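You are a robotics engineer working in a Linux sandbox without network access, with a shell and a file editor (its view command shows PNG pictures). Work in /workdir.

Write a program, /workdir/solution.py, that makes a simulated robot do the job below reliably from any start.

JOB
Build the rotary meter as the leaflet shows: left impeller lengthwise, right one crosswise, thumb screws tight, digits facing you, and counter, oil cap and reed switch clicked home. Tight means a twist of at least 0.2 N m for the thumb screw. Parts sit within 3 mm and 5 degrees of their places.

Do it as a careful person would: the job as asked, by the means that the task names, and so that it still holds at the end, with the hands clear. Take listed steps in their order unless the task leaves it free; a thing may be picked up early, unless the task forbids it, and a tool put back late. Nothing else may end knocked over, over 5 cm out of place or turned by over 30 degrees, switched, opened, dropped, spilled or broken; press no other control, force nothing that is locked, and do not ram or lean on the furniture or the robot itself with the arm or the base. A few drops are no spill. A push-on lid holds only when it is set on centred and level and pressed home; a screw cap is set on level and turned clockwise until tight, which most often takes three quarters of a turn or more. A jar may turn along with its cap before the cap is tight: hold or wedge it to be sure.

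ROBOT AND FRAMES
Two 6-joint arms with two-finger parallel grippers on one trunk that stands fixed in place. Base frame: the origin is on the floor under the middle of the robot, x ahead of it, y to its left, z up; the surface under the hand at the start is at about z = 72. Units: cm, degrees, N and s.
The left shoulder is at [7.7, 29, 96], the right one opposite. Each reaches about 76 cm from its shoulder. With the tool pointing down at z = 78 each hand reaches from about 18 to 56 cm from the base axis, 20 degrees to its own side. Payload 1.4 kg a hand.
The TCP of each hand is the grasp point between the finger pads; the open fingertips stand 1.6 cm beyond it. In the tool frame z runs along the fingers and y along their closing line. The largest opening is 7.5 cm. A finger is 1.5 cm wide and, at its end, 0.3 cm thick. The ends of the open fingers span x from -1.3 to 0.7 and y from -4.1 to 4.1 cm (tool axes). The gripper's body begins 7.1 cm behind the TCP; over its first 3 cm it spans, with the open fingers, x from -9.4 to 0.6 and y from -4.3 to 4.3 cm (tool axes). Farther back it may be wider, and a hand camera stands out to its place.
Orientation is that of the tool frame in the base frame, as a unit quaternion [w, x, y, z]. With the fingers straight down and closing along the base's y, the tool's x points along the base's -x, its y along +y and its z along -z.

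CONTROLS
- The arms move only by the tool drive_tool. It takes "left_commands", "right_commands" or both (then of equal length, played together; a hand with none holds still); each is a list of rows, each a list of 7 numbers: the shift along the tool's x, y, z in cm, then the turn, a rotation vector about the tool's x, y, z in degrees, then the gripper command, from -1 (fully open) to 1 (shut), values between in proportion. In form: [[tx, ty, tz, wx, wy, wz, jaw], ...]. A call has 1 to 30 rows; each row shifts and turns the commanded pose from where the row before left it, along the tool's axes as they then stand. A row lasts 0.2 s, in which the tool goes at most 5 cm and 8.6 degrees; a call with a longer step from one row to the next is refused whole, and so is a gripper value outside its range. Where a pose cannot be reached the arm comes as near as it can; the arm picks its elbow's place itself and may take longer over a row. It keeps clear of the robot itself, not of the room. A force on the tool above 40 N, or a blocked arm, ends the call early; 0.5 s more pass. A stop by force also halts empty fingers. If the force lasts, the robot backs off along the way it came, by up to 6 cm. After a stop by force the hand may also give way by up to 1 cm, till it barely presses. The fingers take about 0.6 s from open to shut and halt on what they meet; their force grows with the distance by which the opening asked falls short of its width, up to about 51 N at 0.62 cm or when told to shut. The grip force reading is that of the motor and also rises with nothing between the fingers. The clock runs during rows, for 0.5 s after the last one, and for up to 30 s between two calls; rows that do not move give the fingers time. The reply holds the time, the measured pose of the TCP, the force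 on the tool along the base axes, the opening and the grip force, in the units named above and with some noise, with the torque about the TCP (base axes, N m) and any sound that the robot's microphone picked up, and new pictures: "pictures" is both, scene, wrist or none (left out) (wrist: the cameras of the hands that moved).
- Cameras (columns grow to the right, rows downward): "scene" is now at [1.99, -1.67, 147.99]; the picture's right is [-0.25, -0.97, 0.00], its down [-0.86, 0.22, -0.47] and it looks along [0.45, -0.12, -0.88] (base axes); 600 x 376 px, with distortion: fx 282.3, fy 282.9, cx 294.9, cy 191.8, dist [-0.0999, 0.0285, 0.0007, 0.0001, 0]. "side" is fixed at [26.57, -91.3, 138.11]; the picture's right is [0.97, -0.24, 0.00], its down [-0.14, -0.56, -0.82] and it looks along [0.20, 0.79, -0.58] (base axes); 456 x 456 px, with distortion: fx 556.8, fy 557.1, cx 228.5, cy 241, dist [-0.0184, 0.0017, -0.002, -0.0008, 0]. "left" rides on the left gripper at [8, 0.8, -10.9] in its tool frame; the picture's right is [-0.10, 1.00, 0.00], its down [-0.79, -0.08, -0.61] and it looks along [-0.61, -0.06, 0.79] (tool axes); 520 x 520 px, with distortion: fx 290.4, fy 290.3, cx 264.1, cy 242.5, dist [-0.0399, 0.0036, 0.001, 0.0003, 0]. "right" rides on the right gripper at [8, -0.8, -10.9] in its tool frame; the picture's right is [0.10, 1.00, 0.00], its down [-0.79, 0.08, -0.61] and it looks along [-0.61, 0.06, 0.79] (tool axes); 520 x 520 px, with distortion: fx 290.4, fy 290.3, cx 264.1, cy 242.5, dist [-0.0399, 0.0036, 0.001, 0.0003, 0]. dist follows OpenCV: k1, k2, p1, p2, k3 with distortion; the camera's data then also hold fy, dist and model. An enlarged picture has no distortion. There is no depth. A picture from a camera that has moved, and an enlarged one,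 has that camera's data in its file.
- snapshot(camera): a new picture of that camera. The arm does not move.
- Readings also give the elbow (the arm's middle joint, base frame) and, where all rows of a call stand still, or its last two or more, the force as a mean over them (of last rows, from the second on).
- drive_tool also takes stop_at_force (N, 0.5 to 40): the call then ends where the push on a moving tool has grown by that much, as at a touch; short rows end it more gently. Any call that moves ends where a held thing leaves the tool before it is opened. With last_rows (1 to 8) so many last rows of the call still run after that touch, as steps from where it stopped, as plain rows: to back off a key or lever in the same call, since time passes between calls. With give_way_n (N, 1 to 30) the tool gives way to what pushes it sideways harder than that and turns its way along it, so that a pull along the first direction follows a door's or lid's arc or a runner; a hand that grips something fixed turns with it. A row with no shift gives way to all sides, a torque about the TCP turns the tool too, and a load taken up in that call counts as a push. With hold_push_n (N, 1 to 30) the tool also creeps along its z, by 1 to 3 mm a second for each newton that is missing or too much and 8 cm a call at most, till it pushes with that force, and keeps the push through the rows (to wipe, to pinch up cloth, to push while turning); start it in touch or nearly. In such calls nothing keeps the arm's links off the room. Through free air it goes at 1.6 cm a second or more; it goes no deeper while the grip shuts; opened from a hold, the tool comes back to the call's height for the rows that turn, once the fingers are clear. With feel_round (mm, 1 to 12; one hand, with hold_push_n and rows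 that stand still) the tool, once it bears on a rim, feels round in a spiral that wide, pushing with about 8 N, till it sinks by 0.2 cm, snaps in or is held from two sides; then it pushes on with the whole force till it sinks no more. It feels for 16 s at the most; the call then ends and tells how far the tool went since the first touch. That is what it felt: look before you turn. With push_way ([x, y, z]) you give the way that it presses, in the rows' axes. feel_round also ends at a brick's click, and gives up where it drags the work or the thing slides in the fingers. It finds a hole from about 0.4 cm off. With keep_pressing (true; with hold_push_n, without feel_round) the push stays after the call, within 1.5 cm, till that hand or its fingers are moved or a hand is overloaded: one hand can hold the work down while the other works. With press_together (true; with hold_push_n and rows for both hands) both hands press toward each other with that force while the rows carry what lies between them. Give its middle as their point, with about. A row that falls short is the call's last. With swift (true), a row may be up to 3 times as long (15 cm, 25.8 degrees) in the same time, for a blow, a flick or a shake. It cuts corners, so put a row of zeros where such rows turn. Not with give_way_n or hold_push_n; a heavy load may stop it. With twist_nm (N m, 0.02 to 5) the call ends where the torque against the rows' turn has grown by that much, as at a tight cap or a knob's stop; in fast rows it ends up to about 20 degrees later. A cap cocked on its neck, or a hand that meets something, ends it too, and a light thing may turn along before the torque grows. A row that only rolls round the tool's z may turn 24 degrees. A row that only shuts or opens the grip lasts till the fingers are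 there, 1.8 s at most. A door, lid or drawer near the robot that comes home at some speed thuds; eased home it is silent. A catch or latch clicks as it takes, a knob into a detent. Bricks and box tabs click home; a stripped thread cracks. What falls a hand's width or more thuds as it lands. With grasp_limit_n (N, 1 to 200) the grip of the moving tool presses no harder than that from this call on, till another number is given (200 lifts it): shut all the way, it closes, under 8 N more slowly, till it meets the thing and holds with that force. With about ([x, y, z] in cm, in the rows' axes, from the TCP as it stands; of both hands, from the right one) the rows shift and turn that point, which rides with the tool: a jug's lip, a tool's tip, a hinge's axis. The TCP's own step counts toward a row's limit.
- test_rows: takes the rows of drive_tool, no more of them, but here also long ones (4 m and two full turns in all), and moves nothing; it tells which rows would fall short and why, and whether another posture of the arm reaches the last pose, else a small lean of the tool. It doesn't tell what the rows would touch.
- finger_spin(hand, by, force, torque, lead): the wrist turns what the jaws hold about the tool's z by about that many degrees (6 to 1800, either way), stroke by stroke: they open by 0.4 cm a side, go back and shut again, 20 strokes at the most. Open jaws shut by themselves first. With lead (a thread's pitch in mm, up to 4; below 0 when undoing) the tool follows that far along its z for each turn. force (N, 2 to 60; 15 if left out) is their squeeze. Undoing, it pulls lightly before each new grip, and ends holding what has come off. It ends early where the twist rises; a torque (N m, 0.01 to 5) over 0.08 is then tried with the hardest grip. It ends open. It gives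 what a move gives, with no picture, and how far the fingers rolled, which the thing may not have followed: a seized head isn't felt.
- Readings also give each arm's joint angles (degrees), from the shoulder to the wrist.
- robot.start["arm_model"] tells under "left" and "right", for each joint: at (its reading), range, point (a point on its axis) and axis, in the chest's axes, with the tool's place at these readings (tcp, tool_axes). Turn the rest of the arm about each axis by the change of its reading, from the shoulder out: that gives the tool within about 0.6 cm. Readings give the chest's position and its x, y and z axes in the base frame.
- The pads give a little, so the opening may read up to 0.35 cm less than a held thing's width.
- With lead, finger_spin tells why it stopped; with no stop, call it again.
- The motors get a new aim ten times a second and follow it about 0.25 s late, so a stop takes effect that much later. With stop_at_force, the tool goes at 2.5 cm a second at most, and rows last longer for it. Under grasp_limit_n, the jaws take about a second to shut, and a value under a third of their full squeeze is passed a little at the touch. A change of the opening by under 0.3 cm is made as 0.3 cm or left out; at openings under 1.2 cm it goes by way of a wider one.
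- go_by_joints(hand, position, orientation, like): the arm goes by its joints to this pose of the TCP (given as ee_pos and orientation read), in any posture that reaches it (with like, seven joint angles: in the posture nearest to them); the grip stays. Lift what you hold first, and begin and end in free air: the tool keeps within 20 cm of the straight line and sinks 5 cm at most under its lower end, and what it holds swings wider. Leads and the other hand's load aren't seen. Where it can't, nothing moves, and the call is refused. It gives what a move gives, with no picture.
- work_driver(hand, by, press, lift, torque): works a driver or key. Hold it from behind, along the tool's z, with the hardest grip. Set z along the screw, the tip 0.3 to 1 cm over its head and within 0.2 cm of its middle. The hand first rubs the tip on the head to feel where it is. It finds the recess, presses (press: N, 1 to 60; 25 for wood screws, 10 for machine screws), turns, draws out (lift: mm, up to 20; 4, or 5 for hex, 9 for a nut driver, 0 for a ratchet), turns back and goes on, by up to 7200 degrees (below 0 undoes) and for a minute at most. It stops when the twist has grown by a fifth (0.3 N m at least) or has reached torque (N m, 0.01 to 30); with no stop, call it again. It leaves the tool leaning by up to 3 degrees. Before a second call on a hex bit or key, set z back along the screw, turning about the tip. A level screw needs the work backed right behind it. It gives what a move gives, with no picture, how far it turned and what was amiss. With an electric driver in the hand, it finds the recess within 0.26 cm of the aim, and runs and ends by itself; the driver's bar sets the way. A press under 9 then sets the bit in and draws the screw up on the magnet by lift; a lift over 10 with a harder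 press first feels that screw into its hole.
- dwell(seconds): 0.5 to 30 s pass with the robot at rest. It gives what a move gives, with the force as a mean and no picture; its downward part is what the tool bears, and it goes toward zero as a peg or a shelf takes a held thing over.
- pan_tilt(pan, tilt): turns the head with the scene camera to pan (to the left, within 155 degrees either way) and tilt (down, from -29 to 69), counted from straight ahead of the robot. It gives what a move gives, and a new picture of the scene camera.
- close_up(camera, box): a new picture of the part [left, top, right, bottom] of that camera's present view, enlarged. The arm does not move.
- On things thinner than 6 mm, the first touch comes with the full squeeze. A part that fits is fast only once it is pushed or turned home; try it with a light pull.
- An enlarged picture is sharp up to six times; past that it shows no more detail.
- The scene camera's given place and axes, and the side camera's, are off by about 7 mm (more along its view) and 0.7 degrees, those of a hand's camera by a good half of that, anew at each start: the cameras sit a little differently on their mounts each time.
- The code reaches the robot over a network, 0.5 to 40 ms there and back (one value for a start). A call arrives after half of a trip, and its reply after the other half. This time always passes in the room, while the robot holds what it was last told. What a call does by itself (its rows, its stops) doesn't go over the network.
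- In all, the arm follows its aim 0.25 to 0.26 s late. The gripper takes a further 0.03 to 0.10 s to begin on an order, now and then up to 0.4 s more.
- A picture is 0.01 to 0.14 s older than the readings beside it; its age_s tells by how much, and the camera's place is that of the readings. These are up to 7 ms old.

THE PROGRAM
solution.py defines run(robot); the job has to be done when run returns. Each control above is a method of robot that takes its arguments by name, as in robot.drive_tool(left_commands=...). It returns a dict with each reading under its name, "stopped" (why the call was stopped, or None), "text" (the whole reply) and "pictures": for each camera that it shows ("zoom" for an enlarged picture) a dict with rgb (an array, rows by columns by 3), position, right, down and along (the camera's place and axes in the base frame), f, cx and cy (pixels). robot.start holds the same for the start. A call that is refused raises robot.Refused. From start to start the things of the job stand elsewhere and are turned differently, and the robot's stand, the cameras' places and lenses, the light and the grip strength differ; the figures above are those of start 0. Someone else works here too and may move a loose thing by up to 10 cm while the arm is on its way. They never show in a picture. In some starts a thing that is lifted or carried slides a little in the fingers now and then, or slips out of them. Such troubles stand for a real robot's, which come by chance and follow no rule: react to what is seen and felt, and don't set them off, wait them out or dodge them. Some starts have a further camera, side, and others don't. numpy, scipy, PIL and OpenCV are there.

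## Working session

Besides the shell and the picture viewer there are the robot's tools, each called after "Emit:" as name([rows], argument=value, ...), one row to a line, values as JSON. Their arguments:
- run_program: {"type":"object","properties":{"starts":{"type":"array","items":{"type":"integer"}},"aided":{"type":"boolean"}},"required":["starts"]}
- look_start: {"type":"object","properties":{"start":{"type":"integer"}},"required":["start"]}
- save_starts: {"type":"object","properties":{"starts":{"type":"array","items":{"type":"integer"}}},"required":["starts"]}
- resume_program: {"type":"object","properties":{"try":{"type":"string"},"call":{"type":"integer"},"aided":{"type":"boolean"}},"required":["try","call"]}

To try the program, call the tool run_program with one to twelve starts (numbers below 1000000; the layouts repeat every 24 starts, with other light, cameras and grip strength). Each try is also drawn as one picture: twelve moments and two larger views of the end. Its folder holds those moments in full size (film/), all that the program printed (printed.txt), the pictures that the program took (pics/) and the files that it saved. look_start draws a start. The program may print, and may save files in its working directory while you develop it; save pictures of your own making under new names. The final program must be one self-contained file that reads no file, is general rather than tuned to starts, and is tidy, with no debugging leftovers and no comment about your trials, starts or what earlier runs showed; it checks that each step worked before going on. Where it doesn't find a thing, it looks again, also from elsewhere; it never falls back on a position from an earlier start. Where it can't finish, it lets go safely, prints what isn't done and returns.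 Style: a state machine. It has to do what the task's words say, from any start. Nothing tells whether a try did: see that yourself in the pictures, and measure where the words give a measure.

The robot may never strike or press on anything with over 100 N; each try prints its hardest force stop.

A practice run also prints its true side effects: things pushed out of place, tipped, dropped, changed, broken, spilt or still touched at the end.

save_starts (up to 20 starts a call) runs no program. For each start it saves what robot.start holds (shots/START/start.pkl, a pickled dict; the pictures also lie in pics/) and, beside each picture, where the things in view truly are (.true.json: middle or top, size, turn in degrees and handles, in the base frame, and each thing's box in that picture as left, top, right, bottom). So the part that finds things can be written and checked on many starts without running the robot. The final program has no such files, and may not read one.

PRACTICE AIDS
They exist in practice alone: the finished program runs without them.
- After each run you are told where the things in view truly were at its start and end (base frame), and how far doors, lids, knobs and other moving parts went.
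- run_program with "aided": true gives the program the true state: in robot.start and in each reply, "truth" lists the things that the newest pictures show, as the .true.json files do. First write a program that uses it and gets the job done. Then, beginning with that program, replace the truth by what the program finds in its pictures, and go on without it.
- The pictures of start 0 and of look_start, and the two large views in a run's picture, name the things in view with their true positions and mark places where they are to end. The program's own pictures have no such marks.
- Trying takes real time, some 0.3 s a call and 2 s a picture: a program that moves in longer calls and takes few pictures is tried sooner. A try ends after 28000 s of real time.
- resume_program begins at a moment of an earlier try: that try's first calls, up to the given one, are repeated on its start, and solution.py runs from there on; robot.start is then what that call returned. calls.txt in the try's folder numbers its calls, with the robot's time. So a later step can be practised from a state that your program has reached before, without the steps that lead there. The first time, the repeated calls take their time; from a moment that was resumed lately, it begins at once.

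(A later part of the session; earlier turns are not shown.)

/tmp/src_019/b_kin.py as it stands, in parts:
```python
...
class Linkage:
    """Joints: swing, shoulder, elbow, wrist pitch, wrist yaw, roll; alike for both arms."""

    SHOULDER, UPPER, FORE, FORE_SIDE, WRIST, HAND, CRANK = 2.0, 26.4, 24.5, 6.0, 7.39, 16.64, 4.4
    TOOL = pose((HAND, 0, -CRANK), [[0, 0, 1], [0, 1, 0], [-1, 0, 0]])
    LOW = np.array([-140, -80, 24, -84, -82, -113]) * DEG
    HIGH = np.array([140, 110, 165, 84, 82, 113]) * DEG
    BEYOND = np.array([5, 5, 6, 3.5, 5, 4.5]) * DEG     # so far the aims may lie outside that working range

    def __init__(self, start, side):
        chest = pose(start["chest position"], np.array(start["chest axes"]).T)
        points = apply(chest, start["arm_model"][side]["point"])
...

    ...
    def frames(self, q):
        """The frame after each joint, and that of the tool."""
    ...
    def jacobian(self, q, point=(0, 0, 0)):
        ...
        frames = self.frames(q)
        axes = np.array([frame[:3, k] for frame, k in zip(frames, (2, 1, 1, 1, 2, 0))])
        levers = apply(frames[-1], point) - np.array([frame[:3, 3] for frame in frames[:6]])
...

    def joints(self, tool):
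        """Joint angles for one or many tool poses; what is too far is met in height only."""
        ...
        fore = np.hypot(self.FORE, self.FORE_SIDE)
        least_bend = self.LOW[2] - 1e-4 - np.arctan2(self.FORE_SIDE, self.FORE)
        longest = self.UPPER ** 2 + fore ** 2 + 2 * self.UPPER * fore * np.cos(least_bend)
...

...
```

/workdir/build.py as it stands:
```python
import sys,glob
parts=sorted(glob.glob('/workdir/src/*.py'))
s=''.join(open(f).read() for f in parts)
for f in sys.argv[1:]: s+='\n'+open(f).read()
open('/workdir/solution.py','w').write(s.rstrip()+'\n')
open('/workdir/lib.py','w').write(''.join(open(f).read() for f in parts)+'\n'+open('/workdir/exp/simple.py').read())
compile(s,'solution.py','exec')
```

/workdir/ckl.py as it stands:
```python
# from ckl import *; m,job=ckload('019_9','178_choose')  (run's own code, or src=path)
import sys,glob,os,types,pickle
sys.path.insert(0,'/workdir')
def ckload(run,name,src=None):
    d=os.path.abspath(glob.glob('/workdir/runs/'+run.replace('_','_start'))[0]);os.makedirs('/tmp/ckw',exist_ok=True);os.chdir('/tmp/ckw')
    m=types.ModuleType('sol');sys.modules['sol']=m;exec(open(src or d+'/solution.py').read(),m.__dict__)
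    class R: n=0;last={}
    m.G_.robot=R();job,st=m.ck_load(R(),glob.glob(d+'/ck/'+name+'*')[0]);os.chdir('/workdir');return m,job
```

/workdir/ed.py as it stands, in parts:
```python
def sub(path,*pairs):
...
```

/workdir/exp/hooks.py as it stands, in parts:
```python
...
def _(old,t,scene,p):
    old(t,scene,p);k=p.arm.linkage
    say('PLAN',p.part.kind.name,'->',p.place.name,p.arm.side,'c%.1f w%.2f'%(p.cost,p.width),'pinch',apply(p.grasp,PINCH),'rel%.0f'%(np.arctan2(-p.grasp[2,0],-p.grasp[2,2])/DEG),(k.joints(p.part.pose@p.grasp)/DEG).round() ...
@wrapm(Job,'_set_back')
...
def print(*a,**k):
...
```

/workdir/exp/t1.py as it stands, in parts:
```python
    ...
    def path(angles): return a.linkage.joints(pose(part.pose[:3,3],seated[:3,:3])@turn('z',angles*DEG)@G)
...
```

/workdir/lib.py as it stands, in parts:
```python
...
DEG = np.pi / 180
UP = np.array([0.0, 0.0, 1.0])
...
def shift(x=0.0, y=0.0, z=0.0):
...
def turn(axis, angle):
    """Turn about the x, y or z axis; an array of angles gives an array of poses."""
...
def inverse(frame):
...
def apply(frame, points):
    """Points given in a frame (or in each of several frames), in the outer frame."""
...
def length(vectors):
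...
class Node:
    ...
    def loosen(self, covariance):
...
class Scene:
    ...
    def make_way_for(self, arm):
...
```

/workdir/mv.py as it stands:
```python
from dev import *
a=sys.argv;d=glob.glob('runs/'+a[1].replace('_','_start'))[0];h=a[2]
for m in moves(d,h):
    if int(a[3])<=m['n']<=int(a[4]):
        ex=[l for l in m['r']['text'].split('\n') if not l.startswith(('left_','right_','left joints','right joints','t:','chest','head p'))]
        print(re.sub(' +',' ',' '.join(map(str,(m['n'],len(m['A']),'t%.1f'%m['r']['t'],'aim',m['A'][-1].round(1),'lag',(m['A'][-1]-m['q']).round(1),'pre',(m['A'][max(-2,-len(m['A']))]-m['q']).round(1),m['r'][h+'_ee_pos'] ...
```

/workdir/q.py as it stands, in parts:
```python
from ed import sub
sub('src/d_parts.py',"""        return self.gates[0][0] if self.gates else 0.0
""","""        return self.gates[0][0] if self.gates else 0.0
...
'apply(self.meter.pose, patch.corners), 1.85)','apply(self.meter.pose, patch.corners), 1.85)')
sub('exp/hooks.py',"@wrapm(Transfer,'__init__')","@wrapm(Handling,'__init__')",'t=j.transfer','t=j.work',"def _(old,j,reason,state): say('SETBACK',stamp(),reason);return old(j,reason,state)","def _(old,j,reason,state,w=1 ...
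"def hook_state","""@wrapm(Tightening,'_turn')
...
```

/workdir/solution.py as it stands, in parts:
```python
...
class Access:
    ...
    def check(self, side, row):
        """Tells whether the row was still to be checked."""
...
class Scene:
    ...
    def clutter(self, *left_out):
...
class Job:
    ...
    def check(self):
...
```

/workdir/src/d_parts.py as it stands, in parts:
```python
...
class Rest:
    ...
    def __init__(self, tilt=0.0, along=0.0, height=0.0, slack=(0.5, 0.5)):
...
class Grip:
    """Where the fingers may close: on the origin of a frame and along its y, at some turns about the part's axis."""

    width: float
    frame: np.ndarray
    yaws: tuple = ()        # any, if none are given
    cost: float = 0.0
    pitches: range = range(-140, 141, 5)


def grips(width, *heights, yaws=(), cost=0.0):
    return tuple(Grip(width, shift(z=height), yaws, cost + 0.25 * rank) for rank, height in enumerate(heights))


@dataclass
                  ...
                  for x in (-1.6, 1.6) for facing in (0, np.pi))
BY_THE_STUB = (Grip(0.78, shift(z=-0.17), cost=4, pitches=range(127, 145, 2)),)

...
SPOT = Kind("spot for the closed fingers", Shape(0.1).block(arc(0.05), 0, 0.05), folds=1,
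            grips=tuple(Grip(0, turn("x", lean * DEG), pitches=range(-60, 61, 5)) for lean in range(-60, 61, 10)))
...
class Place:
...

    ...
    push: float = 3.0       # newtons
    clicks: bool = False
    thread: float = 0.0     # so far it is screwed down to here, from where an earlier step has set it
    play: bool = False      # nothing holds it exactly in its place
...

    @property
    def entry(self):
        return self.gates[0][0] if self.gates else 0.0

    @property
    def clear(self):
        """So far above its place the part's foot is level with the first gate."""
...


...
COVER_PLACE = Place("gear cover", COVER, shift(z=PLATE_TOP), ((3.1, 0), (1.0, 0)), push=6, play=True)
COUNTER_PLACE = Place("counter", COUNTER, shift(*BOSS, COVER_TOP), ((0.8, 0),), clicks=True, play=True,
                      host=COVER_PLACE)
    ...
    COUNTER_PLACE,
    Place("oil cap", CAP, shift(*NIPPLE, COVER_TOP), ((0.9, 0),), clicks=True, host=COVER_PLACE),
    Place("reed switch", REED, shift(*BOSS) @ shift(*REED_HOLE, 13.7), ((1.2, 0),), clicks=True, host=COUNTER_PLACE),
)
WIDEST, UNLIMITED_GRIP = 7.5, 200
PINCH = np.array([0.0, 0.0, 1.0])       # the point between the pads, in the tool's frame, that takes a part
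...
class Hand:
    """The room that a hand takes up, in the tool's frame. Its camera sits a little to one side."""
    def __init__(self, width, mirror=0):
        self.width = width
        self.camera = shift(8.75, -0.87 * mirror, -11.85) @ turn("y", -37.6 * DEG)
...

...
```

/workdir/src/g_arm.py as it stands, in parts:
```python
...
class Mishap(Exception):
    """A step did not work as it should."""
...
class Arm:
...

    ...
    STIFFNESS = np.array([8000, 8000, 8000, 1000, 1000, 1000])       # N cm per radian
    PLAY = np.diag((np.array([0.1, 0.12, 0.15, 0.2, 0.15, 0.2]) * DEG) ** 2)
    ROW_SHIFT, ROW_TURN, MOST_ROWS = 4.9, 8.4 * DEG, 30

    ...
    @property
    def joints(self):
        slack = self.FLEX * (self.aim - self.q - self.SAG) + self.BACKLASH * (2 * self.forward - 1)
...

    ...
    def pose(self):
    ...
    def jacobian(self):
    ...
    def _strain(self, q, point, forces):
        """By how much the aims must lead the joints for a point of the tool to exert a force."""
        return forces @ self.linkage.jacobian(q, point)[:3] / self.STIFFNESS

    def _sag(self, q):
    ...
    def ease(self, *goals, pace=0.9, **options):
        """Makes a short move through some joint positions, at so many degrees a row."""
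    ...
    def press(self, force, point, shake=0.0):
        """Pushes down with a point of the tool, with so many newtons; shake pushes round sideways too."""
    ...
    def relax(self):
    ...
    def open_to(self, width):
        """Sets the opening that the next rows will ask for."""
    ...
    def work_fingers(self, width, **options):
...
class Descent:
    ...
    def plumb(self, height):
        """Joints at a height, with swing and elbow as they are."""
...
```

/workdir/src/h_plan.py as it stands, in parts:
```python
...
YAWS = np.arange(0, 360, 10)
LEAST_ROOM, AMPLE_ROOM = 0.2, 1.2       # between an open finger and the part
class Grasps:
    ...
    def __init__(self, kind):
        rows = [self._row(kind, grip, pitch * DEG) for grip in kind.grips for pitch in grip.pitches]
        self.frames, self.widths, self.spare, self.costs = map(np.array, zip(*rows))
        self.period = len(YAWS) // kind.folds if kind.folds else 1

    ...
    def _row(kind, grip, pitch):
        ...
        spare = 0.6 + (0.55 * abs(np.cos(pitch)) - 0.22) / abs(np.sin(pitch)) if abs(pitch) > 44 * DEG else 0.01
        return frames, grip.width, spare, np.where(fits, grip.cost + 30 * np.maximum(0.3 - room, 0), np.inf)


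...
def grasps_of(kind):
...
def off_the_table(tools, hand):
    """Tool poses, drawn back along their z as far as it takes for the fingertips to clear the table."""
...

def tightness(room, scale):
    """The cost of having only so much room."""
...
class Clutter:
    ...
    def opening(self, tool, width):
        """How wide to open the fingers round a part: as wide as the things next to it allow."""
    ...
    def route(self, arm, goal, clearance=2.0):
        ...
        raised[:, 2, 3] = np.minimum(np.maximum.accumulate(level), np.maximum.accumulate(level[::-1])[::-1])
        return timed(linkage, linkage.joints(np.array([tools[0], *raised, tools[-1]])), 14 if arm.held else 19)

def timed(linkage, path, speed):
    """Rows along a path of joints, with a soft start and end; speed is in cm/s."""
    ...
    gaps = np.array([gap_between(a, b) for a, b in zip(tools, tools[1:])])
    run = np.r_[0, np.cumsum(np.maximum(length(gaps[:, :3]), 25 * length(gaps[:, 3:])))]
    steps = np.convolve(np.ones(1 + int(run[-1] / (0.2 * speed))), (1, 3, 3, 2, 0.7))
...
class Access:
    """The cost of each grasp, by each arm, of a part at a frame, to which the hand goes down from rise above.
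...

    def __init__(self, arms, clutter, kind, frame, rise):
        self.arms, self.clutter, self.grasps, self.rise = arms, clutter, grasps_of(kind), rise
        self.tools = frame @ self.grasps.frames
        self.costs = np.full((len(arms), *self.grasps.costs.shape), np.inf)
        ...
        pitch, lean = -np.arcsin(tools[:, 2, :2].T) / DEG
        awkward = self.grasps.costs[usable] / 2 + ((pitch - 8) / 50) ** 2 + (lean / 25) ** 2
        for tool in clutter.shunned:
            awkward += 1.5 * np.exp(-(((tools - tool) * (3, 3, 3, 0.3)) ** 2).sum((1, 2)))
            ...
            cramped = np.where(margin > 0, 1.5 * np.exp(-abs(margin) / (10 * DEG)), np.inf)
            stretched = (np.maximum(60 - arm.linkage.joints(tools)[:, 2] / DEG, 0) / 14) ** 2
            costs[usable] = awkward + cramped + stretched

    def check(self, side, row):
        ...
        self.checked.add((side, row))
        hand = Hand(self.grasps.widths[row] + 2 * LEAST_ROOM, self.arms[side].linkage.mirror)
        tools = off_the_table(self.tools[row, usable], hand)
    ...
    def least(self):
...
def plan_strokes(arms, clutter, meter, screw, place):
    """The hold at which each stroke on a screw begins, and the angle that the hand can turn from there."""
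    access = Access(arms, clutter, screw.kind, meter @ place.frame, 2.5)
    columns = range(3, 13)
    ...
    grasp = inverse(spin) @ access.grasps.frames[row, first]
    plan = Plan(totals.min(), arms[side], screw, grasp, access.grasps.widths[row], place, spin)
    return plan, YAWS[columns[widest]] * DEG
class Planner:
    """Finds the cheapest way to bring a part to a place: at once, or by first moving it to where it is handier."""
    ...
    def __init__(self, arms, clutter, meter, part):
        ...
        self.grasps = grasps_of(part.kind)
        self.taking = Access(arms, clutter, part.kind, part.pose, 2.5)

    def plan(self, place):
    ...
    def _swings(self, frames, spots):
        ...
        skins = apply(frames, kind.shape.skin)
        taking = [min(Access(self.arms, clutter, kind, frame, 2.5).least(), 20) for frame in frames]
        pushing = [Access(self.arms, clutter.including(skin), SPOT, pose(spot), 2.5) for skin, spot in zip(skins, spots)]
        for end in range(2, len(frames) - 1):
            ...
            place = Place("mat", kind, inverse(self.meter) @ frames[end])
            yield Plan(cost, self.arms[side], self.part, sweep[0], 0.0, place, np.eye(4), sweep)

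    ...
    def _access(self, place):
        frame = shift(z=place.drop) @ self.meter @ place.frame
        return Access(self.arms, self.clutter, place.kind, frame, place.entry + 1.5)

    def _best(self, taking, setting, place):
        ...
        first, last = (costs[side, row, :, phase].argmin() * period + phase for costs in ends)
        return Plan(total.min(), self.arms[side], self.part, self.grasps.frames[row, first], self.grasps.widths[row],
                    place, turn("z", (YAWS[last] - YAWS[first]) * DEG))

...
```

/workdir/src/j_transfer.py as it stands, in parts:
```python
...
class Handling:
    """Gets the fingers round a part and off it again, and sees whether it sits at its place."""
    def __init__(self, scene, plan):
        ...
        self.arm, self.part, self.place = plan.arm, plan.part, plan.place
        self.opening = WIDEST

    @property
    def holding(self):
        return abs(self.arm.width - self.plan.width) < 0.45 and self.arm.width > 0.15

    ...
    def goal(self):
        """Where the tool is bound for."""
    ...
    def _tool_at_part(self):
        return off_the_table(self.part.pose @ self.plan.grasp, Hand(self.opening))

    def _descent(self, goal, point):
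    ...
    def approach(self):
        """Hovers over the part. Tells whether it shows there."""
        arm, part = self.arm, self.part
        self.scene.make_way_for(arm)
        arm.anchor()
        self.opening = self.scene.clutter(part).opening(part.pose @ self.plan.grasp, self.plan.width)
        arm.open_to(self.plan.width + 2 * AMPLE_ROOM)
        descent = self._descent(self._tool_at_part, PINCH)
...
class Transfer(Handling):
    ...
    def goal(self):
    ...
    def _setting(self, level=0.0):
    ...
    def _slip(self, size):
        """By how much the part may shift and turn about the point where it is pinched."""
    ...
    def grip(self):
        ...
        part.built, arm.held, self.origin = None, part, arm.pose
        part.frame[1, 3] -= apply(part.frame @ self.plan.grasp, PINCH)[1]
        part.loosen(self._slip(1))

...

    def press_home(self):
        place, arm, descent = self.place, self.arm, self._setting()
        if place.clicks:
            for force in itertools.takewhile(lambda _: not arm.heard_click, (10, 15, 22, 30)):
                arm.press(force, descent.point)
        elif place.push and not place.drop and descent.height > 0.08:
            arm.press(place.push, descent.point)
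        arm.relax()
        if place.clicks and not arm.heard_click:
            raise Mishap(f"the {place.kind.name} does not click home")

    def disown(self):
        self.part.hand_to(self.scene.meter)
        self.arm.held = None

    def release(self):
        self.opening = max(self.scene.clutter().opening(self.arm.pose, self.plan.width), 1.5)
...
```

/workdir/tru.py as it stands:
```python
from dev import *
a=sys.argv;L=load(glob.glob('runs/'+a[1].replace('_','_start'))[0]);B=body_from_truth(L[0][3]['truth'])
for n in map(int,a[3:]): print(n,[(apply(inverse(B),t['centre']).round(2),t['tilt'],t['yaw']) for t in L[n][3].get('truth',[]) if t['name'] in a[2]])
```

```bash
cd /workdir && grep -nE "^PLAN|SETBACK" runs/025_start49/out.txt | cut -c1-200 | head -20; awk '/rel137/{c++} c==1' runs/025_start49/out.txt | cut -c1-170 | head -40
```

```text
37:PLAN impeller -> left impeller right c10.0 w0.78 pinch [0. 0. 8.2] rel65 [-2. 79. 45. 35. 33. 72.] [7. 30. 137. -50. 20. -11.]
74:PLAN impeller -> mat right c21.3 w0.78 pinch [0. 0. -0.17] rel137 [30. 82. 37. 15. -8. 7.] [22. 32. 139. -13. 42. -58.]
89:SETBACK #91 t194 the fingers missed the impeller
92:PLAN impeller -> mat right c22.7 w0.78 pinch [0. 0. -0.17] rel137 [30. 79. 44. 12. -8. 8.] [22. 32. 139. -13. 42. -58.]
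95:SETBACK #96 t205 the impeller lies a little differently
97:PLAN impeller -> mat right c22.8 w0.78 pinch [0. 0. -0.17] rel137 [28. 82. 38. 14. -2. 2.] [22. 32. 139. -13. 42. -58.]
107:SETBACK #110 t227 the fingers missed the impeller
110:PLAN impeller -> mat right c25.9 w0.78 pinch [0. 0. -0.17] rel137 [28. 82. 37. 15. -2. 2.] [22. 32. 139. -13. 42. -58.]
120:SETBACK #124 t249 the fingers do not get down to the impeller
123:PLAN impeller -> mat right c28.5 w0.78 pinch [0. 0. -0.17] rel137 [28. 82. 37. 15. -2. 2.] [22. 32. 139. -13. 42. -58.]
133:SETBACK #141 t276 the fingers missed the impeller
136:PLAN impeller -> mat right c31.0 w0.78 pinch [0. 0. -0.17] rel137 [26. 83. 37. 14. 7. 7.] [20. 36. 129. 2. 46. -59.]
159:SETBACK #170 t328 the impeller has to be taken anew
PLAN impeller -> mat right c21.3 w0.78 pinch [0. 0. -0.17] rel137 [30. 82. 37. 15. -8. 7.] [22. 32. 139. -13. 42. -58.]
APPROACH #71 t164
	#74 r impeller m0.77 n261 s2.7 [-0.65 -0.04 0.41 0.75 0.17 -0.42] 
GRASP #74 t173
	square x1 [0.54 0.26 0.09]
	#77 r impeller m0.78 n235 s3.6 [-0.21 0.35 0.17 0.17 -0.16 0.19] 
	trim 1.5 x1 [-0.14 0.15] [-0.03 -0.09 0.02 -0.17 -0.21 -0.05] h2.51
	#79 r impeller m0.79 n228 s1.3 [-0.09 0. 0.06 -0.17 -0.1 0.05] 
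	trim 1.5 x0 [-0.07 -0.07] [-0.07 -0.07 0.03 -0.28 -0.25 -0. ] h2.47
	#81 r impeller m0.81 n102 s1.7 [-0.03 0.1 0.08 0.06 -0.19 -0.02] 
	trim 0.0 x5 [0.1 0.03] [0.03 -0.11 0.01 -0.67 -0.51 -0.27] h0.68
	#87 r impeller m0.83 n109 s1.3 [0.04 -0.06 0.08 -0.12 -0.22 -0.14] 
	trim 0.0 x1 [0.07 -0.17] [0.02 -0.06 0. -0.45 -0.49 -0.15] h0.66
	#89 r impeller m0.82 n104 s1.2 [-0.03 0.05 0.04 0.05 0.01 0.08] 
	trim 0.0 x0 [-0.01 -0. ] [-0.01 -0. 0. -0.41 -0.47 -0.09] h0.63
SETBACK #91 t194 the fingers missed the impeller
RECOVER #91 t194
CHOOSE #93 t197
```

```bash
cd /workdir && python3 build.py >/dev/null; cat sh.py; ./py sh.py 025_49 440 89 109 140 && ./py mv.py 025_49 right 86 93; ./py tru.py 025_49 'impeller' 74 89 96 109 113 140 146
```

```text
from dev import *
a=sys.argv;show(glob.glob('runs/'+a[1].replace('_','_start'))[0],[int(x) for x in a[3:]],5 if int(a[2])<370 else 4,int(a[2]))
74 [(array([-24. ,  18.8,   1.1]), 90, 110.0), (array([-1.6,  0. ,  5.7]), 0, 90.0)]
89 [(array([-24. ,  18.8,   1.1]), 90, 110.0), (array([-1.6,  0. ,  5.7]), 0, 90.0)]
96 [(array([-24.4,  19.6,   1.1]), 90, 116.0), (array([-1.6,  0. ,  5.7]), 0, 90.0)]
109 [(array([-24.4,  19.6,   1.1]), 90, 116.0), (array([-1.6,  0. ,  5.7]), 0, 90.0)]
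113 [(array([-24.4,  19.6,   1.1]), 90, 116.0), (array([-1.6,  0. ,  5.7]), 0, 90.0)]
140 [(array([-24.5,  19.9,   1.1]), 90, 116.0), (array([-1.6,  0. ,  5.7]), 0, 90.0)]
146 [(array([-24.6,  20. ,   1.1]), 90, 117.0), (array([-1.6,  0. ,  5.7]), 0, 90.0)]Traceback (most recent call last):
  File "/workdir/sh.py", line 2, in <module>
    a=sys.argv;show(glob.glob('runs/'+a[1].replace('_','_start'))[0],[int(x) for x in a[3:]],5 if int(a[2])<370 else 4,int(a[2]))
               ~~~~^^^^^^^^^^^^^^^^^^^^^^^^^^^^^^^^^^^^^^^^^^^^^^^^^^^^^^^^^^^^^^^^^^^^^^^^^^^^^^^^^^^^^^^^^^^^^^^^^^^^^^^^^^^^^^
  File "/workdir/dev.py", line 103, in show
    p=pic(zoomfiles(d)[n]);im=np.ascontiguousarray(p.rgb[...,::-1].astype(np.uint8))
          ~~~~~~~~~~~~^^^
KeyError: 109
```

```bash
cd /workdir && sed -n 97,145p runs/025_start49/out.txt | cut -c1-140 | grep -v trim; ./py mv.py 025_49 right 86 93;  ./py sh.py 025_49 440 89 108 139
```

```text
PLAN impeller -> mat right c22.8 w0.78 pinch [0. 0. -0.17] rel137 [28. 82. 38. 14. -2. 2.] [22. 32. 139. -13. 42. -58.]
APPROACH #96 t205
	#99 r impeller m0.79 n263 s1.5 [0.14 0.15 0.08 0.33 -0.06 0.08] 
GRASP #99 t213
	#102 r impeller m0.78 n237 s1.1 [0.09 -0.05 0.06 0.15 -0.11 -0.05] 
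	#105 r impeller m0.75 n160 s1.5 [0.14 0.07 0.06 -0.07 -0.33 -0.07] 
	#108 r impeller m0.74 n193 s2.2 [-0.08 0.17 0.02 0.12 0.15 0.2 ] 
SETBACK #110 t227 the fingers missed the impeller
RECOVER #110 t227
CHOOSE #112 t230
PLAN impeller -> mat right c25.9 w0.78 pinch [0. 0. -0.17] rel137 [28. 82. 37. 15. -2. 2.] [22. 32. 139. -13. 42. -58.]
APPROACH #112 t230
	#115 r impeller m0.78 n263 s1.8 [-0.05 0.22 0.11 0.2 -0.04 0.17] 
GRASP #115 t237
	#117 r impeller m0.79 n240 s0.6 [-0.04 -0.01 0.02 0.09 0.04 0.02] 
	#119 r impeller m0.69 n128 s2.0 [0.13 -0.03 0.14 0.01 -0.36 -0.07] 
	#121 r impeller m0.76 n157 s1.4 [-0.05 -0.01 -0.13 -0.15 0.09 -0.02] 
SETBACK #124 t249 the fingers do not get down to the impeller
RECOVER #124 t249
CHOOSE #126 t253
PLAN impeller -> mat right c28.5 w0.78 pinch [0. 0. -0.17] rel137 [28. 82. 37. 15. -2. 2.] [22. 32. 139. -13. 42. -58.]
APPROACH #126 t253
	#129 r impeller m0.79 n259 s3.2 [0.43 0.13 0.13 0.07 -0.16 0.01] 
GRASP #129 t260
	#132 r impeller m0.71 n171 s2.5 [0.21 0.14 -0.05 -0.14 0.06 0.08] 
	#135 r impeller m0.81 n65 s1.4 [0.09 -0.04 0.05 -0.02 -0.2 -0.22] 
	#139 r impeller m0.71 n155 s3.0 [0.23 0.22 -0.06 -0.03 0.05 0.21] 
SETBACK #141 t276 the fingers missed the impeller
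RECOVER #141 t276
CHOOSE #143 t280
PLAN impeller -> mat right c31.0 w0.78 pinch [0. 0. -0.17] rel137 [26. 83. 37. 14. 7. 7.] [20. 36. 129. 2. 46. -59.]
APPROACH #143 t280
	#146 r impeller m0.82 n258 s0.8 [0.46 0.13 0.06 0.25 0.04 0.44] WIDE(0.82) 
GRASP #146 t288
	#148 r impeller m0.75 n237 s1.9 [-0.09 0.15 -0.01 -0.02 -0.05 0.13] 
	#150 r impeller m0.71 n107 s1.0 [-0.03 -0. 0.03 0.03 -0.13 0.18] 
	#156 r impeller m0.67 n121 s0.6 [0.02 0.03 0.04 0.03 -0.05 -0.1 ] 
86 4 t188.6 aim [31. 74.4 47.2 7.1 -8.9 4.8] lag [-0. -0.4 0. -0.3 -0.2 0. ] pre [ 0.1 -0.3 -0.1 0.6 1.2 0.8] [64.64, 2.76, 76.57] F [-4.4, -1.7, 0.2] 
88 4 t190.2 aim [31. 74.3 47.2 7. -9.4 4.5] lag [ 0. -0.3 -0.1 -0.3 -0.2 -0.1] pre [-0. -0.3 -0.2 -0.1 -1.4 -0.9] [64.72, 2.61, 76.61] F [-0.8, -0.9, -0.6] 
90 5 t192.0 aim [31. 74.9 47.1 7.1 -9.2 4.6] lag [ 0. -0.7 0. -0.3 -0.1 -0.1] pre [ 0. 1.7 0.1 -0.4 -0.2 -0.2] [64.46, 2.48, 75.6] F [-4.8, -2.6, -0.7] 
91 5 t193.5 aim [31. 75.2 47.2 7. -9.2 4.7] lag [-0. -0.5 0.1 -0.3 0. 0. ] pre [-0. -0.5 0.1 -0.3 0. 0. ] [64.48, 2.55, 75.66] F [0.1, 0.2, -0.1] 
92 5 t195.0 aim [31.1 75.2 47. 7. -9.2 4.7] lag [ 0. -0.4 0. -0.3 0. 0. ] pre [ 0. -0.4 0. -0.3 0. 0. ] [64.49, 2.55, 75.68] F [-0.7, -0.4, -0.1] 
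93 9 t197.3 aim [31.1 71.7 47. 10.7 -9.2 4.7] lag [ 0.1 -0.7 -0.1 -0.1 -0. 0. ] pre [ 0.1 -3. -0.1 1. -0. 0. ] [64.46, 2.42, 78.38] F [1.9, 0.7, -1.1] 
```

View /tmp/m.png

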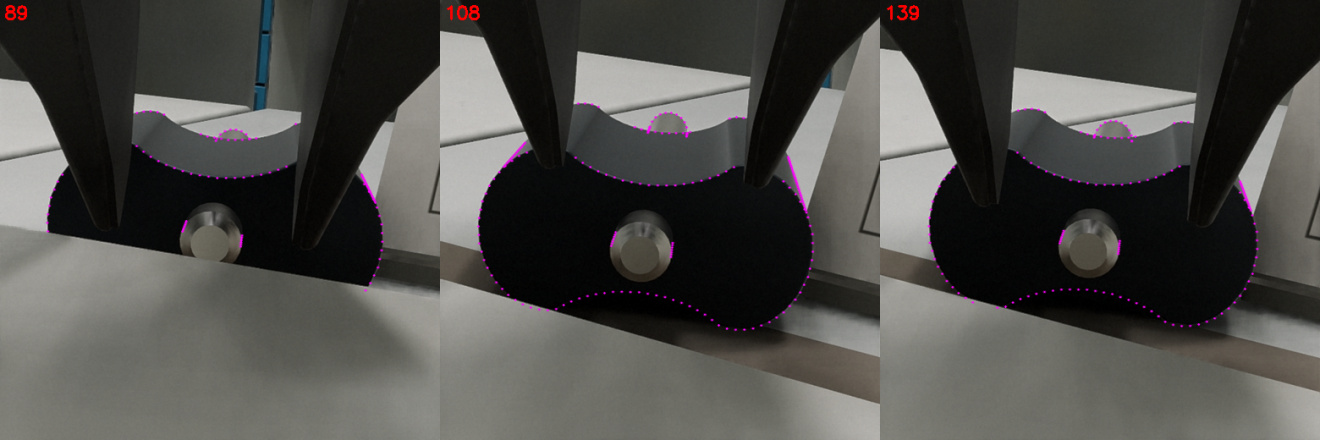

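```bash
cd /workdir && cp -r src /tmp/src_bak_0905 && cat > /tmp/e.py <<'EOF'
from ed import sub
sub('src/b_kin.py',
('        axes = np.array([frame[:3, k]','    def joints(self'),
'''        axes = np.stack([frame[..., :3, k] for frame, k in zip(frames, (2, 1, 1, 1, 2, 0))], -1)
        levers = apply(frames[-1], point)[..., None] - np.stack([frame[..., :3, 3] for frame in frames[:6]], -1)
        return np.concatenate([np.cross(axes, levers, axis=-2), axes], -2)

''',
'def joints(self, tool):','def joints(self, tool, least_elbow=LOW[2]):',
'least_bend = self.LOW[2] - 1e-4','least_bend = least_elbow - 1e-4',
'''outside that working range
''','''outside that working range
    STRETCHED = 55 * DEG                                # with a straighter elbow, friction reads as a large force
''')
sub('src/g_arm.py',
'self.linkage.jacobian(q, point)[:3] / self.STIFFNESS\n','''self.linkage.jacobian(q, point)[..., :3, :] / self.STIFFNESS

    def strength(self, q, point):
        """How hard a point of the tool can push down before the arm counts as blocked."""
        return self.MOST_STRAIN / abs(self._strain(q, point, UP)).max(-1)
''',
'    PLAY = np.diag','    MOST_STRAIN = 9.5 * DEG\n    PLAY = np.diag')
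sub('src/d_parts.py',
'''    pitches: range = range(-140, 141, 5)
''','''    pitches: range = range(-140, 141, 5)
    advance: float = 0.0    # so far the open fingers go on along the part's axis before they close

    def span(self, skew):
        """The width of the part between fingers that stand askew to it."""
        return self.width + 2.8 * abs(np.tan(skew))
''',
'Grip(0.78, shift(z=-0.17), cost=4, pitches=range(127, 145, 2))','Grip(0.78, shift(z=-0.4), cost=4, pitches=range(127, 145, 2), advance=0.7)',
'''    @property
    def entry(self):''','''    @property
    def most_push(self):
        return 22 if self.clicks else self.push

    @property
    def entry(self):''')
sub('src/h_plan.py',
'self.frames, self.widths, self.spare','self.frames, self.grips, self.spare',
'return frames, grip.width, spare','return frames, grip, spare',
'''def tightness(''','''def skewed(tools, angle):
    """Tool poses, turned about the plumb line through the point that pinches."""
    turned = turn("z", angle) @ tools
    turned[..., :3, 3] += apply(tools - turned, PINCH)
    return turned


def tightness(''',
'''        return timed(linkage, linkage.joints(np.array([tools[0], *raised, tools[-1]])), 14 if arm.held else 19)''',
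'''        path = linkage.joints(np.array([tools[0], *raised, tools[-1]]), min(arm.joints[2], goal[2], linkage.STRETCHED))
        return timed(linkage, path, 14 if arm.held else 19)''',
'''    run = np.r_[0, np.cumsum(np.maximum(length(gaps[:, :3]), 25 * length(gaps[:, 3:])))]''',
'''    slowness = 1 + np.maximum(linkage.STRETCHED - path[1:, 2], 0) / (12 * DEG)
    run = np.r_[0, np.cumsum(slowness * np.maximum(length(gaps[:, :3]), 25 * length(gaps[:, 3:])))]''',
'''    def __init__(self, arms, clutter, kind, frame, rise):
        self.arms, self.clutter, self.grasps, self.rise = arms, clutter, grasps_of(kind), rise
        self.tools = frame @ self.grasps.frames''',
'''    def __init__(self, arms, clutter, kind, frame, rise=2.5, push=0.0, skew=0.0):
        self.arms, self.clutter, self.grasps, self.rise, self.skew = arms, clutter, grasps_of(kind), rise, skew
        self.tools = skewed(frame @ self.grasps.frames, skew)''',
'+ (lean / 25) ** 2\n','+ (lean / 25) ** 2 + 6 * abs(skew)\n',
'''            stretched = (np.maximum(60 - arm.linkage.joints(tools)[:, 2] / DEG, 0) / 14) ** 2
            costs[usable] = awkward + cramped + stretched''',
'''            q = arm.linkage.joints(tools)
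            stretched = (np.maximum(60 - q[:, 2] / DEG, 0) / 14) ** 3
            weak = 0.25 * np.maximum(push - arm.strength(q, PINCH), 0) if push else 0
            costs[usable] = awkward + cramped + stretched + weak''',
'Hand(self.grasps.widths[row] + 2 * LEAST_ROOM,','Hand(self.grasps.grips[row].span(self.skew) + 2 * LEAST_ROOM,',
'''    width: float
    place: Place
    spin: np.ndarray
''','''    grip: Grip
    place: Place
    spin: np.ndarray
    skew: float = 0.0           # the fingers come down askew by this angle, and turn the part as they close
''',
'meter @ place.frame, 2.5)','meter @ place.frame)',
'access.grasps.widths[row]','access.grasps.grips[row]',
'''        self.taking = Access(arms, clutter, part.kind, part.pose, 2.5)
''','''        self.taking = Access(arms, clutter, part.kind, part.pose)
        if part.shape.radius < 2.5 and abs(part.pose[2, 2]) < 0.2 and self.taking.least() > 3:
            askew = [Access(arms, clutter, part.kind, part.pose, skew=skew * DEG) for skew in (-30, -15, 15, 30)]
            self.taking = min([self.taking, *askew], key=Access.least)
''',
'kind, frame, 2.5).least()','kind, frame).least()',
'SPOT, pose(spot), 2.5)','SPOT, pose(spot))',
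'sweep[0], 0.0, place, np.eye(4), sweep)','sweep[0], SPOT.grips[0], place, np.eye(4), sweep=sweep)',
'frame, place.entry + 1.5)','frame, place.entry + 1.5, place.most_push)',
'''self.grasps.widths[row],
                    place, turn("z", (YAWS[last] - YAWS[first]) * DEG))''','''self.grasps.grips[row],
                    place, turn("z", (YAWS[last] - YAWS[first]) * DEG), taking.skew)''')
s=open('/workdir/src/j_transfer.py').read().replace('self.plan.width','self.width')
open('/workdir/src/j_transfer.py','w').write(s)
sub('src/j_transfer.py',
'''        self.opening = WIDEST

    @property
    def holding''','''        self.width, self.opening = plan.grip.width, WIDEST

    @property
    def holding''',
'''        return off_the_table(self.part.pose @ self.plan.grasp, Hand(self.opening))''',
'''        return off_the_table(skewed(self.part.pose @ self.plan.grasp, self.plan.skew), Hand(self.opening))''',
'''        arm, part = self.arm, self.part
        self.scene.make_way_for(arm)''','''        arm, part, span = self.arm, self.part, self.plan.grip.span(self.plan.skew)
        self.scene.make_way_for(arm)''',
'''opening(part.pose @ self.plan.grasp, self.width)
        arm.open_to(self.width + 2 * AMPLE_ROOM)''','''opening(skewed(part.pose @ self.plan.grasp, self.plan.skew), span)
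        arm.open_to(span + 2 * AMPLE_ROOM)''',
'room, via = (self.opening - self.width) / 2, []','room, via = (self.opening - self.plan.grip.span(self.plan.skew)) / 2, []',
'''        arm, part = self.arm, self.part
        arm.work_fingers(0)
        if not self.holding:
            raise Mishap(f"the fingers missed the {part.kind.name}")
''','''        arm, part, plan = self.arm, self.part, self.plan
        if plan.grip.advance:
            farther = pose(plan.grip.advance * part.pose[:3, 2]) @ self._tool_at_part()
            arm.ease(self._descent(lambda: farther, PINCH).plumb(0), pace=0.45, free=False)
        arm.work_fingers(0)
        if not self.holding:
            raise Mishap(f"the fingers missed the {part.kind.name}")
        part.frame = inverse(part.parent.pose) @ skewed(part.pose @ plan.grasp, plan.skew) @ inverse(plan.grasp)
''',
'''apply(part.frame @ self.plan.grasp, PINCH)[1]
        part.loosen(self._slip(1))''','''apply(part.frame @ plan.grasp, PINCH)[1]
        part.loosen(self._slip(1 + 3 * (abs(plan.skew) + plan.grip.advance)))''',
('    def press_home(self):','    def disown'),
'''    def press_home(self):
        place, arm, descent = self.place, self.arm, self._setting()
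        if place.clicks:
            strength = arm.strength(arm.joints, descent.point)
            with contextlib.suppress(Stopped):
                for force in np.unique(np.minimum((10, 15, 22, 30), max(strength, 2 * strength - 14))):
                    if not arm.heard_click:
                        arm.press(force, descent.point)
        elif place.push and not place.drop and descent.height > 0.08:
            arm.press(place.push, descent.point)
        arm.relax()

    def is_seated(self, gap):
        return super().is_seated(gap) and (self.arm.heard_click or not self.place.clicks)

''')
sub('exp/hooks.py',"(p.cost,p.width)","(p.cost,p.grip.width),'skew%.0f'%(p.skew/DEG) if p.skew else ''")
EOF
python3 /tmp/e.py 2>&1 || (cd /workdir && PYTHONPATH=/workdir python3 /tmp/e.py); grep -n "\.width\b" *.py | head -20; grep -hE -B3 -A3 "heard: snap" runs/025_start5[126]/out.txt | grep -E "press|snap" | cut -c1-150 | head -50
```

```text
lib.py:603:        self.width = width
lib.py:615:        aside = abs(y) - self.width / 2
lib.py:1265:        self.fingers.shape = fingers_shape(self.width)
lib.py:1448:        fingers, rest = Hand(grip.width).distances(skin)
lib.py:1449:        room = np.where(abs(skin[..., 1]) > grip.width / 2 + 0.1, fingers, 1).min(1)
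lib.py:1452:        return frames, grip.width, spare, np.where(fits, grip.cost + 30 * np.maximum(0.3 - room, 0), np.inf)
lib.py:1528:        hands = [Hand(width, linkage.mirror) for width in (arm.width, WIDEST * (1 - arm.jaw) / 2)]
lib.py:1993:        return abs(self.arm.width - self.plan.width) < 0.45 and self.arm.width > 0.15
lib.py:2033:        self.opening = self.scene.clutter(part).opening(part.pose @ self.plan.grasp, self.plan.width)
lib.py:2034:        arm.open_to(self.plan.width + 2 * AMPLE_ROOM)
lib.py:2042:        room, via = (self.opening - self.plan.width) / 2, []
lib.py:2237:        self.opening = max(self.scene.clutter().opening(self.arm.pose, self.plan.width), 1.5)
lib.py:2303:                self.arm.work_fingers(self.plan.width + 1.6)
lib.py:2307:                self.arm.open_to(self.plan.width + 1.6)
q.py:32:    r=old(t,h);say('\\tstroke',stamp(),'%.0f h%.2f'%(t.sweep/DEG,h),r,t.arm.width,t.arm.reading('grasp_force'),t.arm.reading('ft_force'),truth_of(t.part).split('bel')[0]);return r
solution.py:603:        self.width = width
solution.py:615:        aside = abs(y) - self.width / 2
solution.py:1265:        self.fingers.shape = fingers_shape(self.width)
solution.py:1448:        fingers, rest = Hand(grip.width).distances(skin)
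solution.py:1449:        room = np.where(abs(skin[..., 1]) > grip.width / 2 + 0.1, fingers, 1).min(1)
	press 10 0.0 #670 t1053 [-0.04 -0.09 0.02] F [-4.5, 0.6, 10.8]
	press 15 0.0 #671 t1055 [-0.02 0.02 0.03] F [-4.1, 1.1, 16.8]
	TEXT #672 t1058 ['heard: snap']
	press 22 0.0 #672 t1058 [-0.22 0.11 -0.11] F [-0.8, -0.1, 24.0]
	press 3.0 2 #700 t1102 [0. -0.1 -0.59] F [4.4, -0.1, 6.1]
	TEXT #701 t1104 ['heard: snap']
	press 10 0.0 #701 t1104 [-0.01 -0.02 -0.01] F [1.3, -0.6, 15.1]
	press 10 0.0 #738 t1155 [0.06 -0.03 -0.18] F [-1.4, -1.3, 11.2]
	TEXT #739 t1156 ['heard: snap']
	press 15 0.0 #739 t1156 [-0.03 0.05 -0.02] F [0.4, 0.1, 18.9]
	press 10 0.0 #524 t856 [-0.02 -0.05 0.14] F [-0.8, -0.6, 12.7]
	press 15 0.0 #525 t857 [-0.08 0.01 0.09] F [-1.8, -1.3, 17.3]
	TEXT #526 t859 ['heard: snap']
	press 22 0.0 #526 t859 [-0.19 0.03 -0.17] F [-3.7, -0.7, 23.3]
	TEXT #553 t898 ['heard: snap']
	press 10 0.0 #553 t898 [-0.06 -0.08 0.03] F [0.7, -0.2, 14.0]
	press 10 0.0 #585 t952 [0.07 0.1 -0.05] F [0.2, -0.6, 12.9]
	TEXT #586 t954 ['heard: snap']
	press 15 0.0 #586 t954 [-0.01 -0.1 -0.03] F [-3.0, 0.6, 17.0]
	press 10 0.0 #535 t855 [0.03 0.04 0.15] F [-3.9, -0.7, 11.6]
	press 15 0.0 #536 t857 [0.02 -0.03 0.05] F [-1.3, -0.4, 17.3]
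	TEXT #537 t858 ['heard: snap']
	press 22 0.0 #537 t858 [-0.19 -0.02 -0.18] F [0.5, 0.4, 25.0]
	press 3.0 2 #564 t900 [0.05 -0.22 -0.59] F [-5.9, 1.2, 1.2]
	TEXT #565 t902 ['heard: snap']
	press 10 0.0 #565 t902 [-0.02 0.04 -0. ] F [-2.6, 0.5, 12.2]
	press 10 0.0 #708 t1146 [0.13 -0.12 0.01] F [1.8, 1.1, 11.4]
	TEXT #709 t1148 ['heard: snap', 'stops so far: 3', 'stopped in row 8 (right hand): the arm was blocked; the commanded pose is now the measured one']
```

```bash
cd /workdir && cat > /tmp/e.py <<'EOF'
from ed import sub
sub('src/d_parts.py',
'''    @property
    def most_push(self):
        return 22 if self.clicks else self.push

''','',
'    clicks: bool = False\n','    clicks: float = 0.0     # under about so many newtons\n',
'((0.8, 0),), clicks=True','((0.8, 0),), clicks=24','((0.9, 0),), clicks=True','((0.9, 0),), clicks=14','((1.2, 0),), clicks=True','((1.2, 0),), clicks=20')
sub('src/h_plan.py','place.most_push','place.clicks','weak = 0.25','weak = 0.3')
sub('src/j_transfer.py','            strength = arm.strength(arm.joints, descent.point)\n','',
'''np.unique(np.minimum((10, 15, 22, 30), max(strength, 2 * strength - 14))):
                    if not arm.heard_click:
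                        arm.press(force, descent.point)''','''itertools.takewhile(lambda _: not arm.heard_click, (10, 15, 22, 30)):
                    arm.press(force, descent.point)''')
EOF
PYTHONPATH=/workdir python3 /tmp/e.py; python3 build.py devlog.py exp/simple.py exp/hooks.py exp/ck.py; cat > /tmp/t.py <<'EOF'
from ckl import *
import numpy as np,time
m,job=ckload('025_58','625','/workdir/solution.py')
s=job.scene;place=job.steps[0];part=[p for p in s.parts if p.kind is place.kind][0]
for sk in (-30,-15,0,15,30): print(sk,m.Access(s.arms,s.clutter(part),part.kind,part.pose,skew=sk*m.DEG).least())
t=time.time();p=m.Planner(s.arms,s.clutter(part),s.meter.pose,part).plan(place);print(p.cost,p.place.name,p.arm.side,p.skew/m.DEG,time.time()-t)
m.Handling(s,p);print(open('/tmp/ckw/out.txt').read())
EOF
./py /tmp/t.py; cat plan.py psum.py
```

```text
-30 6.3036645609473645
-15 5.053887617855593
0 inf
15 inf
30 inf
16.52393614313596 mat left -14.999999999999998 24.944267511367798
PLAN reed switch -> mat left c16.5 w1.46 skew-15 pinch [0. 0. 2.4] rel135 [-36. 81. 37. 30. 33. -41.] [-55. 43. 121. -29. -4. 4.]

from dev import *
import os
class FA:
    def __init__(s,st,h): s.linkage=Linkage(st,h);s.side=h;s.offsets=np.zeros(6)
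    margin=Arm.margin
class FT:
    def __init__(s,k,T): s.kind=k;s.shape=k.shape;s.pose=T;s.built=False
def layout(s):
    fn=f'/workdir/lay/lay{s}.pkl'
    if s>11:
        d=glob.glob(f'runs/01[56]_start{s}')[0];return (*pickle.load(open(glob.glob(d+'/lay*.pkl')[0],'rb')),load(d)[0][3])
    if not os.path.exists(fn):
        p=surveyed(s);known=[(BODY,np.eye(4)),(RACK,np.eye(4)),(NEIGHBOURS,np.eye(4))]
        known.append((LEAFLET,Search(p,p.T,FIGURE).finds(Patch((12,20,0),(16,10),(STANDING,),range(-10,11,10)))[0].frame))
        for t in p.truth:
            if t['name'] not in KIND: continue
            k=KIND[t['name']];c=apply(inverse(p.B),t['centre'])
            if t['tilt']<10: f=inverse(p.B)@pose([*t['centre'][:2],t['foot_top_z'][0]])@turn('z',t['yaw']*DEG)
            else: f=Search(p,p.T,k).finds(Patch((*c[:2],0),(1,1),k.rests),lambda f:abs(tilt_of(f.frame)/DEG-t['tilt'])<10)[0].frame
            known.append((k,f))
        pickle.dump((p.B,[(k.name,f) for k,f in known],load(p.dir)[0][3]),open(fn,'wb'));surveyed.cache_clear()
    return pickle.load(open(fn,'rb'))
def check(s,B,known,st):
    arms=[FA(st,h) for h in('left','right')];T=[FT(KIND[n],B@f) for n,f in known];out=[];t0=time.time()
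    for pl in LEAFLET_STEPS:
        if pl.thread:
            t=min([t for t in T if t.kind is SCREW],key=lambda t:length((t.pose-B@pl.frame)[:3,3]))
            p,sw=plan_strokes(arms,Clutter(np.vstack([apply(o.pose,o.shape.skin) for o in T if o is not t])),B,t,pl)
            out.append('T %s%.1f p%d sw%d'%(p.arm.side[0].upper(),p.cost,180-tilt_of(p.part.pose@p.grasp)/DEG,sw/DEG+.5));continue
        for i in range(4):
            P=[Planner(arms,Clutter(np.vstack([apply(o.pose,o.shape.skin) for o in T if o is not t])),B,t).plan(pl) for t in T if t.kind is pl.kind and not t.built]
            if not P: out.append('NONE '+pl.kind.name);break
            p=min(P,key=lambda p:p.cost)
            tool=B@p.place.frame@p.spin@p.grasp
            out.append('%s %s%.1f p%d/%d%s'%(pl.kind.name.split()[-1][:3],p.arm.side[0].upper(),p.cost,180-tilt_of(p.part.pose@p.grasp)/DEG,180-tilt_of(tool)/DEG,'' if p.place is pl else ' ->'+p.place.name if p.sweep is None else ' SHOVE %d'%(gap_between(p.part.pose,B@p.place.frame)[5]/DEG)))
            p.part.pose=B@p.place.frame
            if p.place is pl: p.part.built=True;break
    print(s,'%.0fs'%(time.time()-t0),'|'.join(out),flush=True)
if __name__=='__main__':
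    for s in map(int,sys.argv[1:]): check(s,*layout(s))
import sys,re
for l in [*open('/tmp/pa.txt'),*open('/tmp/pb.txt')]:
    a=l.split(' ',2);print(a[0],a[1],'|'.join(x.strip() for x in a[2].split('|') if 'NONE' in x or float(re.search(r' [LR](\S+)',x)[1])>3.4 or 'SHOVE' in x))
```

```bash
cd /workdir && cat > /tmp/t.py <<'EOF'
from ckl import *
import numpy as np,time
m,job=ckload('025_58','625','/workdir/solution.py')
s=job.scene;place=job.steps[0];part=[p for p in s.parts if p.kind is place.kind][0]
print(part.pose.round(2), part.frame[:3,3], [a.offsets/m.DEG for a in s.arms])
for sk in (-45,-30,-15,15,30,45):
    A=m.Access(s.arms,s.clutter(part),part.kind,part.pose,skew=sk*m.DEG)
    for side in (0,1):
        for row in range(A.costs.shape[1]): A.check(side,row)
        c=A.costs[side];r,col=np.unravel_index(c.argmin(),c.shape)
        if np.isfinite(c.min()):
            g=A.grasps.frames[r,col];print(sk,side,'%.1f'%c.min(),'rel%.0f'%(np.arctan2(-g[2,0],-g[2,2])/m.DEG),(s.arms[side].linkage.joints(A.tools[r,col])/m.DEG).round(),np.isfinite(c).sum())
EOF
./py /tmp/t.py
```

```text
[[-0.25 -0.    0.97 58.47]
 [ 0.97  0.    0.25 -1.59]
 [-0.    1.    0.   72.51]
 [ 0.    0.    0.    1.  ]] [-8.72 12.15  0.73] [array([ 0.22,  1.88, -2.48,  3.02,  0.01,  5.05]), array([ 0.29,  0.42, -0.01,  0.25, -1.48,  3.44])]
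-45 0 7.8 rel130 [-29.  71.  56.  13.  -1.   1.] 6
-30 0 6.3 rel130 [-31.  72.  53.  15.  10. -12.] 6
-30 1 8.3 rel135 [ 35.  76.  46.  25. -33.  40.] 4
-15 0 5.1 rel135 [-34.  72.  56.  12.  23. -25.] 6
-15 1 5.4 rel135 [ 33.  71.  59.  10. -23.  25.] 8
45 1 8.3 rel135 [ 23.  72.  57.  13.  25. -28.] 8
```

```bash
cd /workdir && python3 build.py >/dev/null; sed -i 's/    margin=Arm.margin/    margin=Arm.margin;strength=Arm.strength;_strain=Arm._strain;MOST_STRAIN=Arm.MOST_STRAIN;STIFFNESS=Arm.STIFFNESS/' plan.py; (./py plan.py 0 1 2 3 4 5 6 7 8 9 10 11 > /tmp/pa.txt 2>&1 &) ; (./py plan.py 12 13 14 15 16 17 18 19 20 21 22 23 > /tmp/pb.txt 2>&1 &); grep -E "left the|thud|not in the fingers|slip" runs/0{17,19,22,23,25}_start*/out.txt | cut -c1-210
```

```text
runs/017_start21/out.txt:	TEXT #303 t452 ['stopped in row 9 (right hand): the held thing left the tool; the commanded pose is now the measured one']
runs/017_start21/out.txt:SETBACK #303 t452 the right arm was stopped: stopped in row 9 (right hand): the held thing left the tool; the commanded pose is now the measured one
runs/017_start7/out.txt:	TEXT #100 t167 ['stopped in row 10 (right hand): the held thing left the tool; the commanded pose is now the measured one']
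runs/017_start7/out.txt:SETBACK #100 t167 the right arm was stopped: stopped in row 10 (right hand): the held thing left the tool; the commanded pose is now the measured one
runs/023_start32/out.txt:	TEXT #165 t251 ['stopped in row 5 (right hand): the held thing left the tool; the commanded pose is now the measured one']
runs/023_start32/out.txt:SETBACK #165 t251 the right arm was stopped: stopped in row 5 (right hand): the held thing left the tool; the commanded pose is now the measured one
runs/025_start56/out.txt:SETBACK #715 t1154 the reed switch is not in the fingers as it was
```

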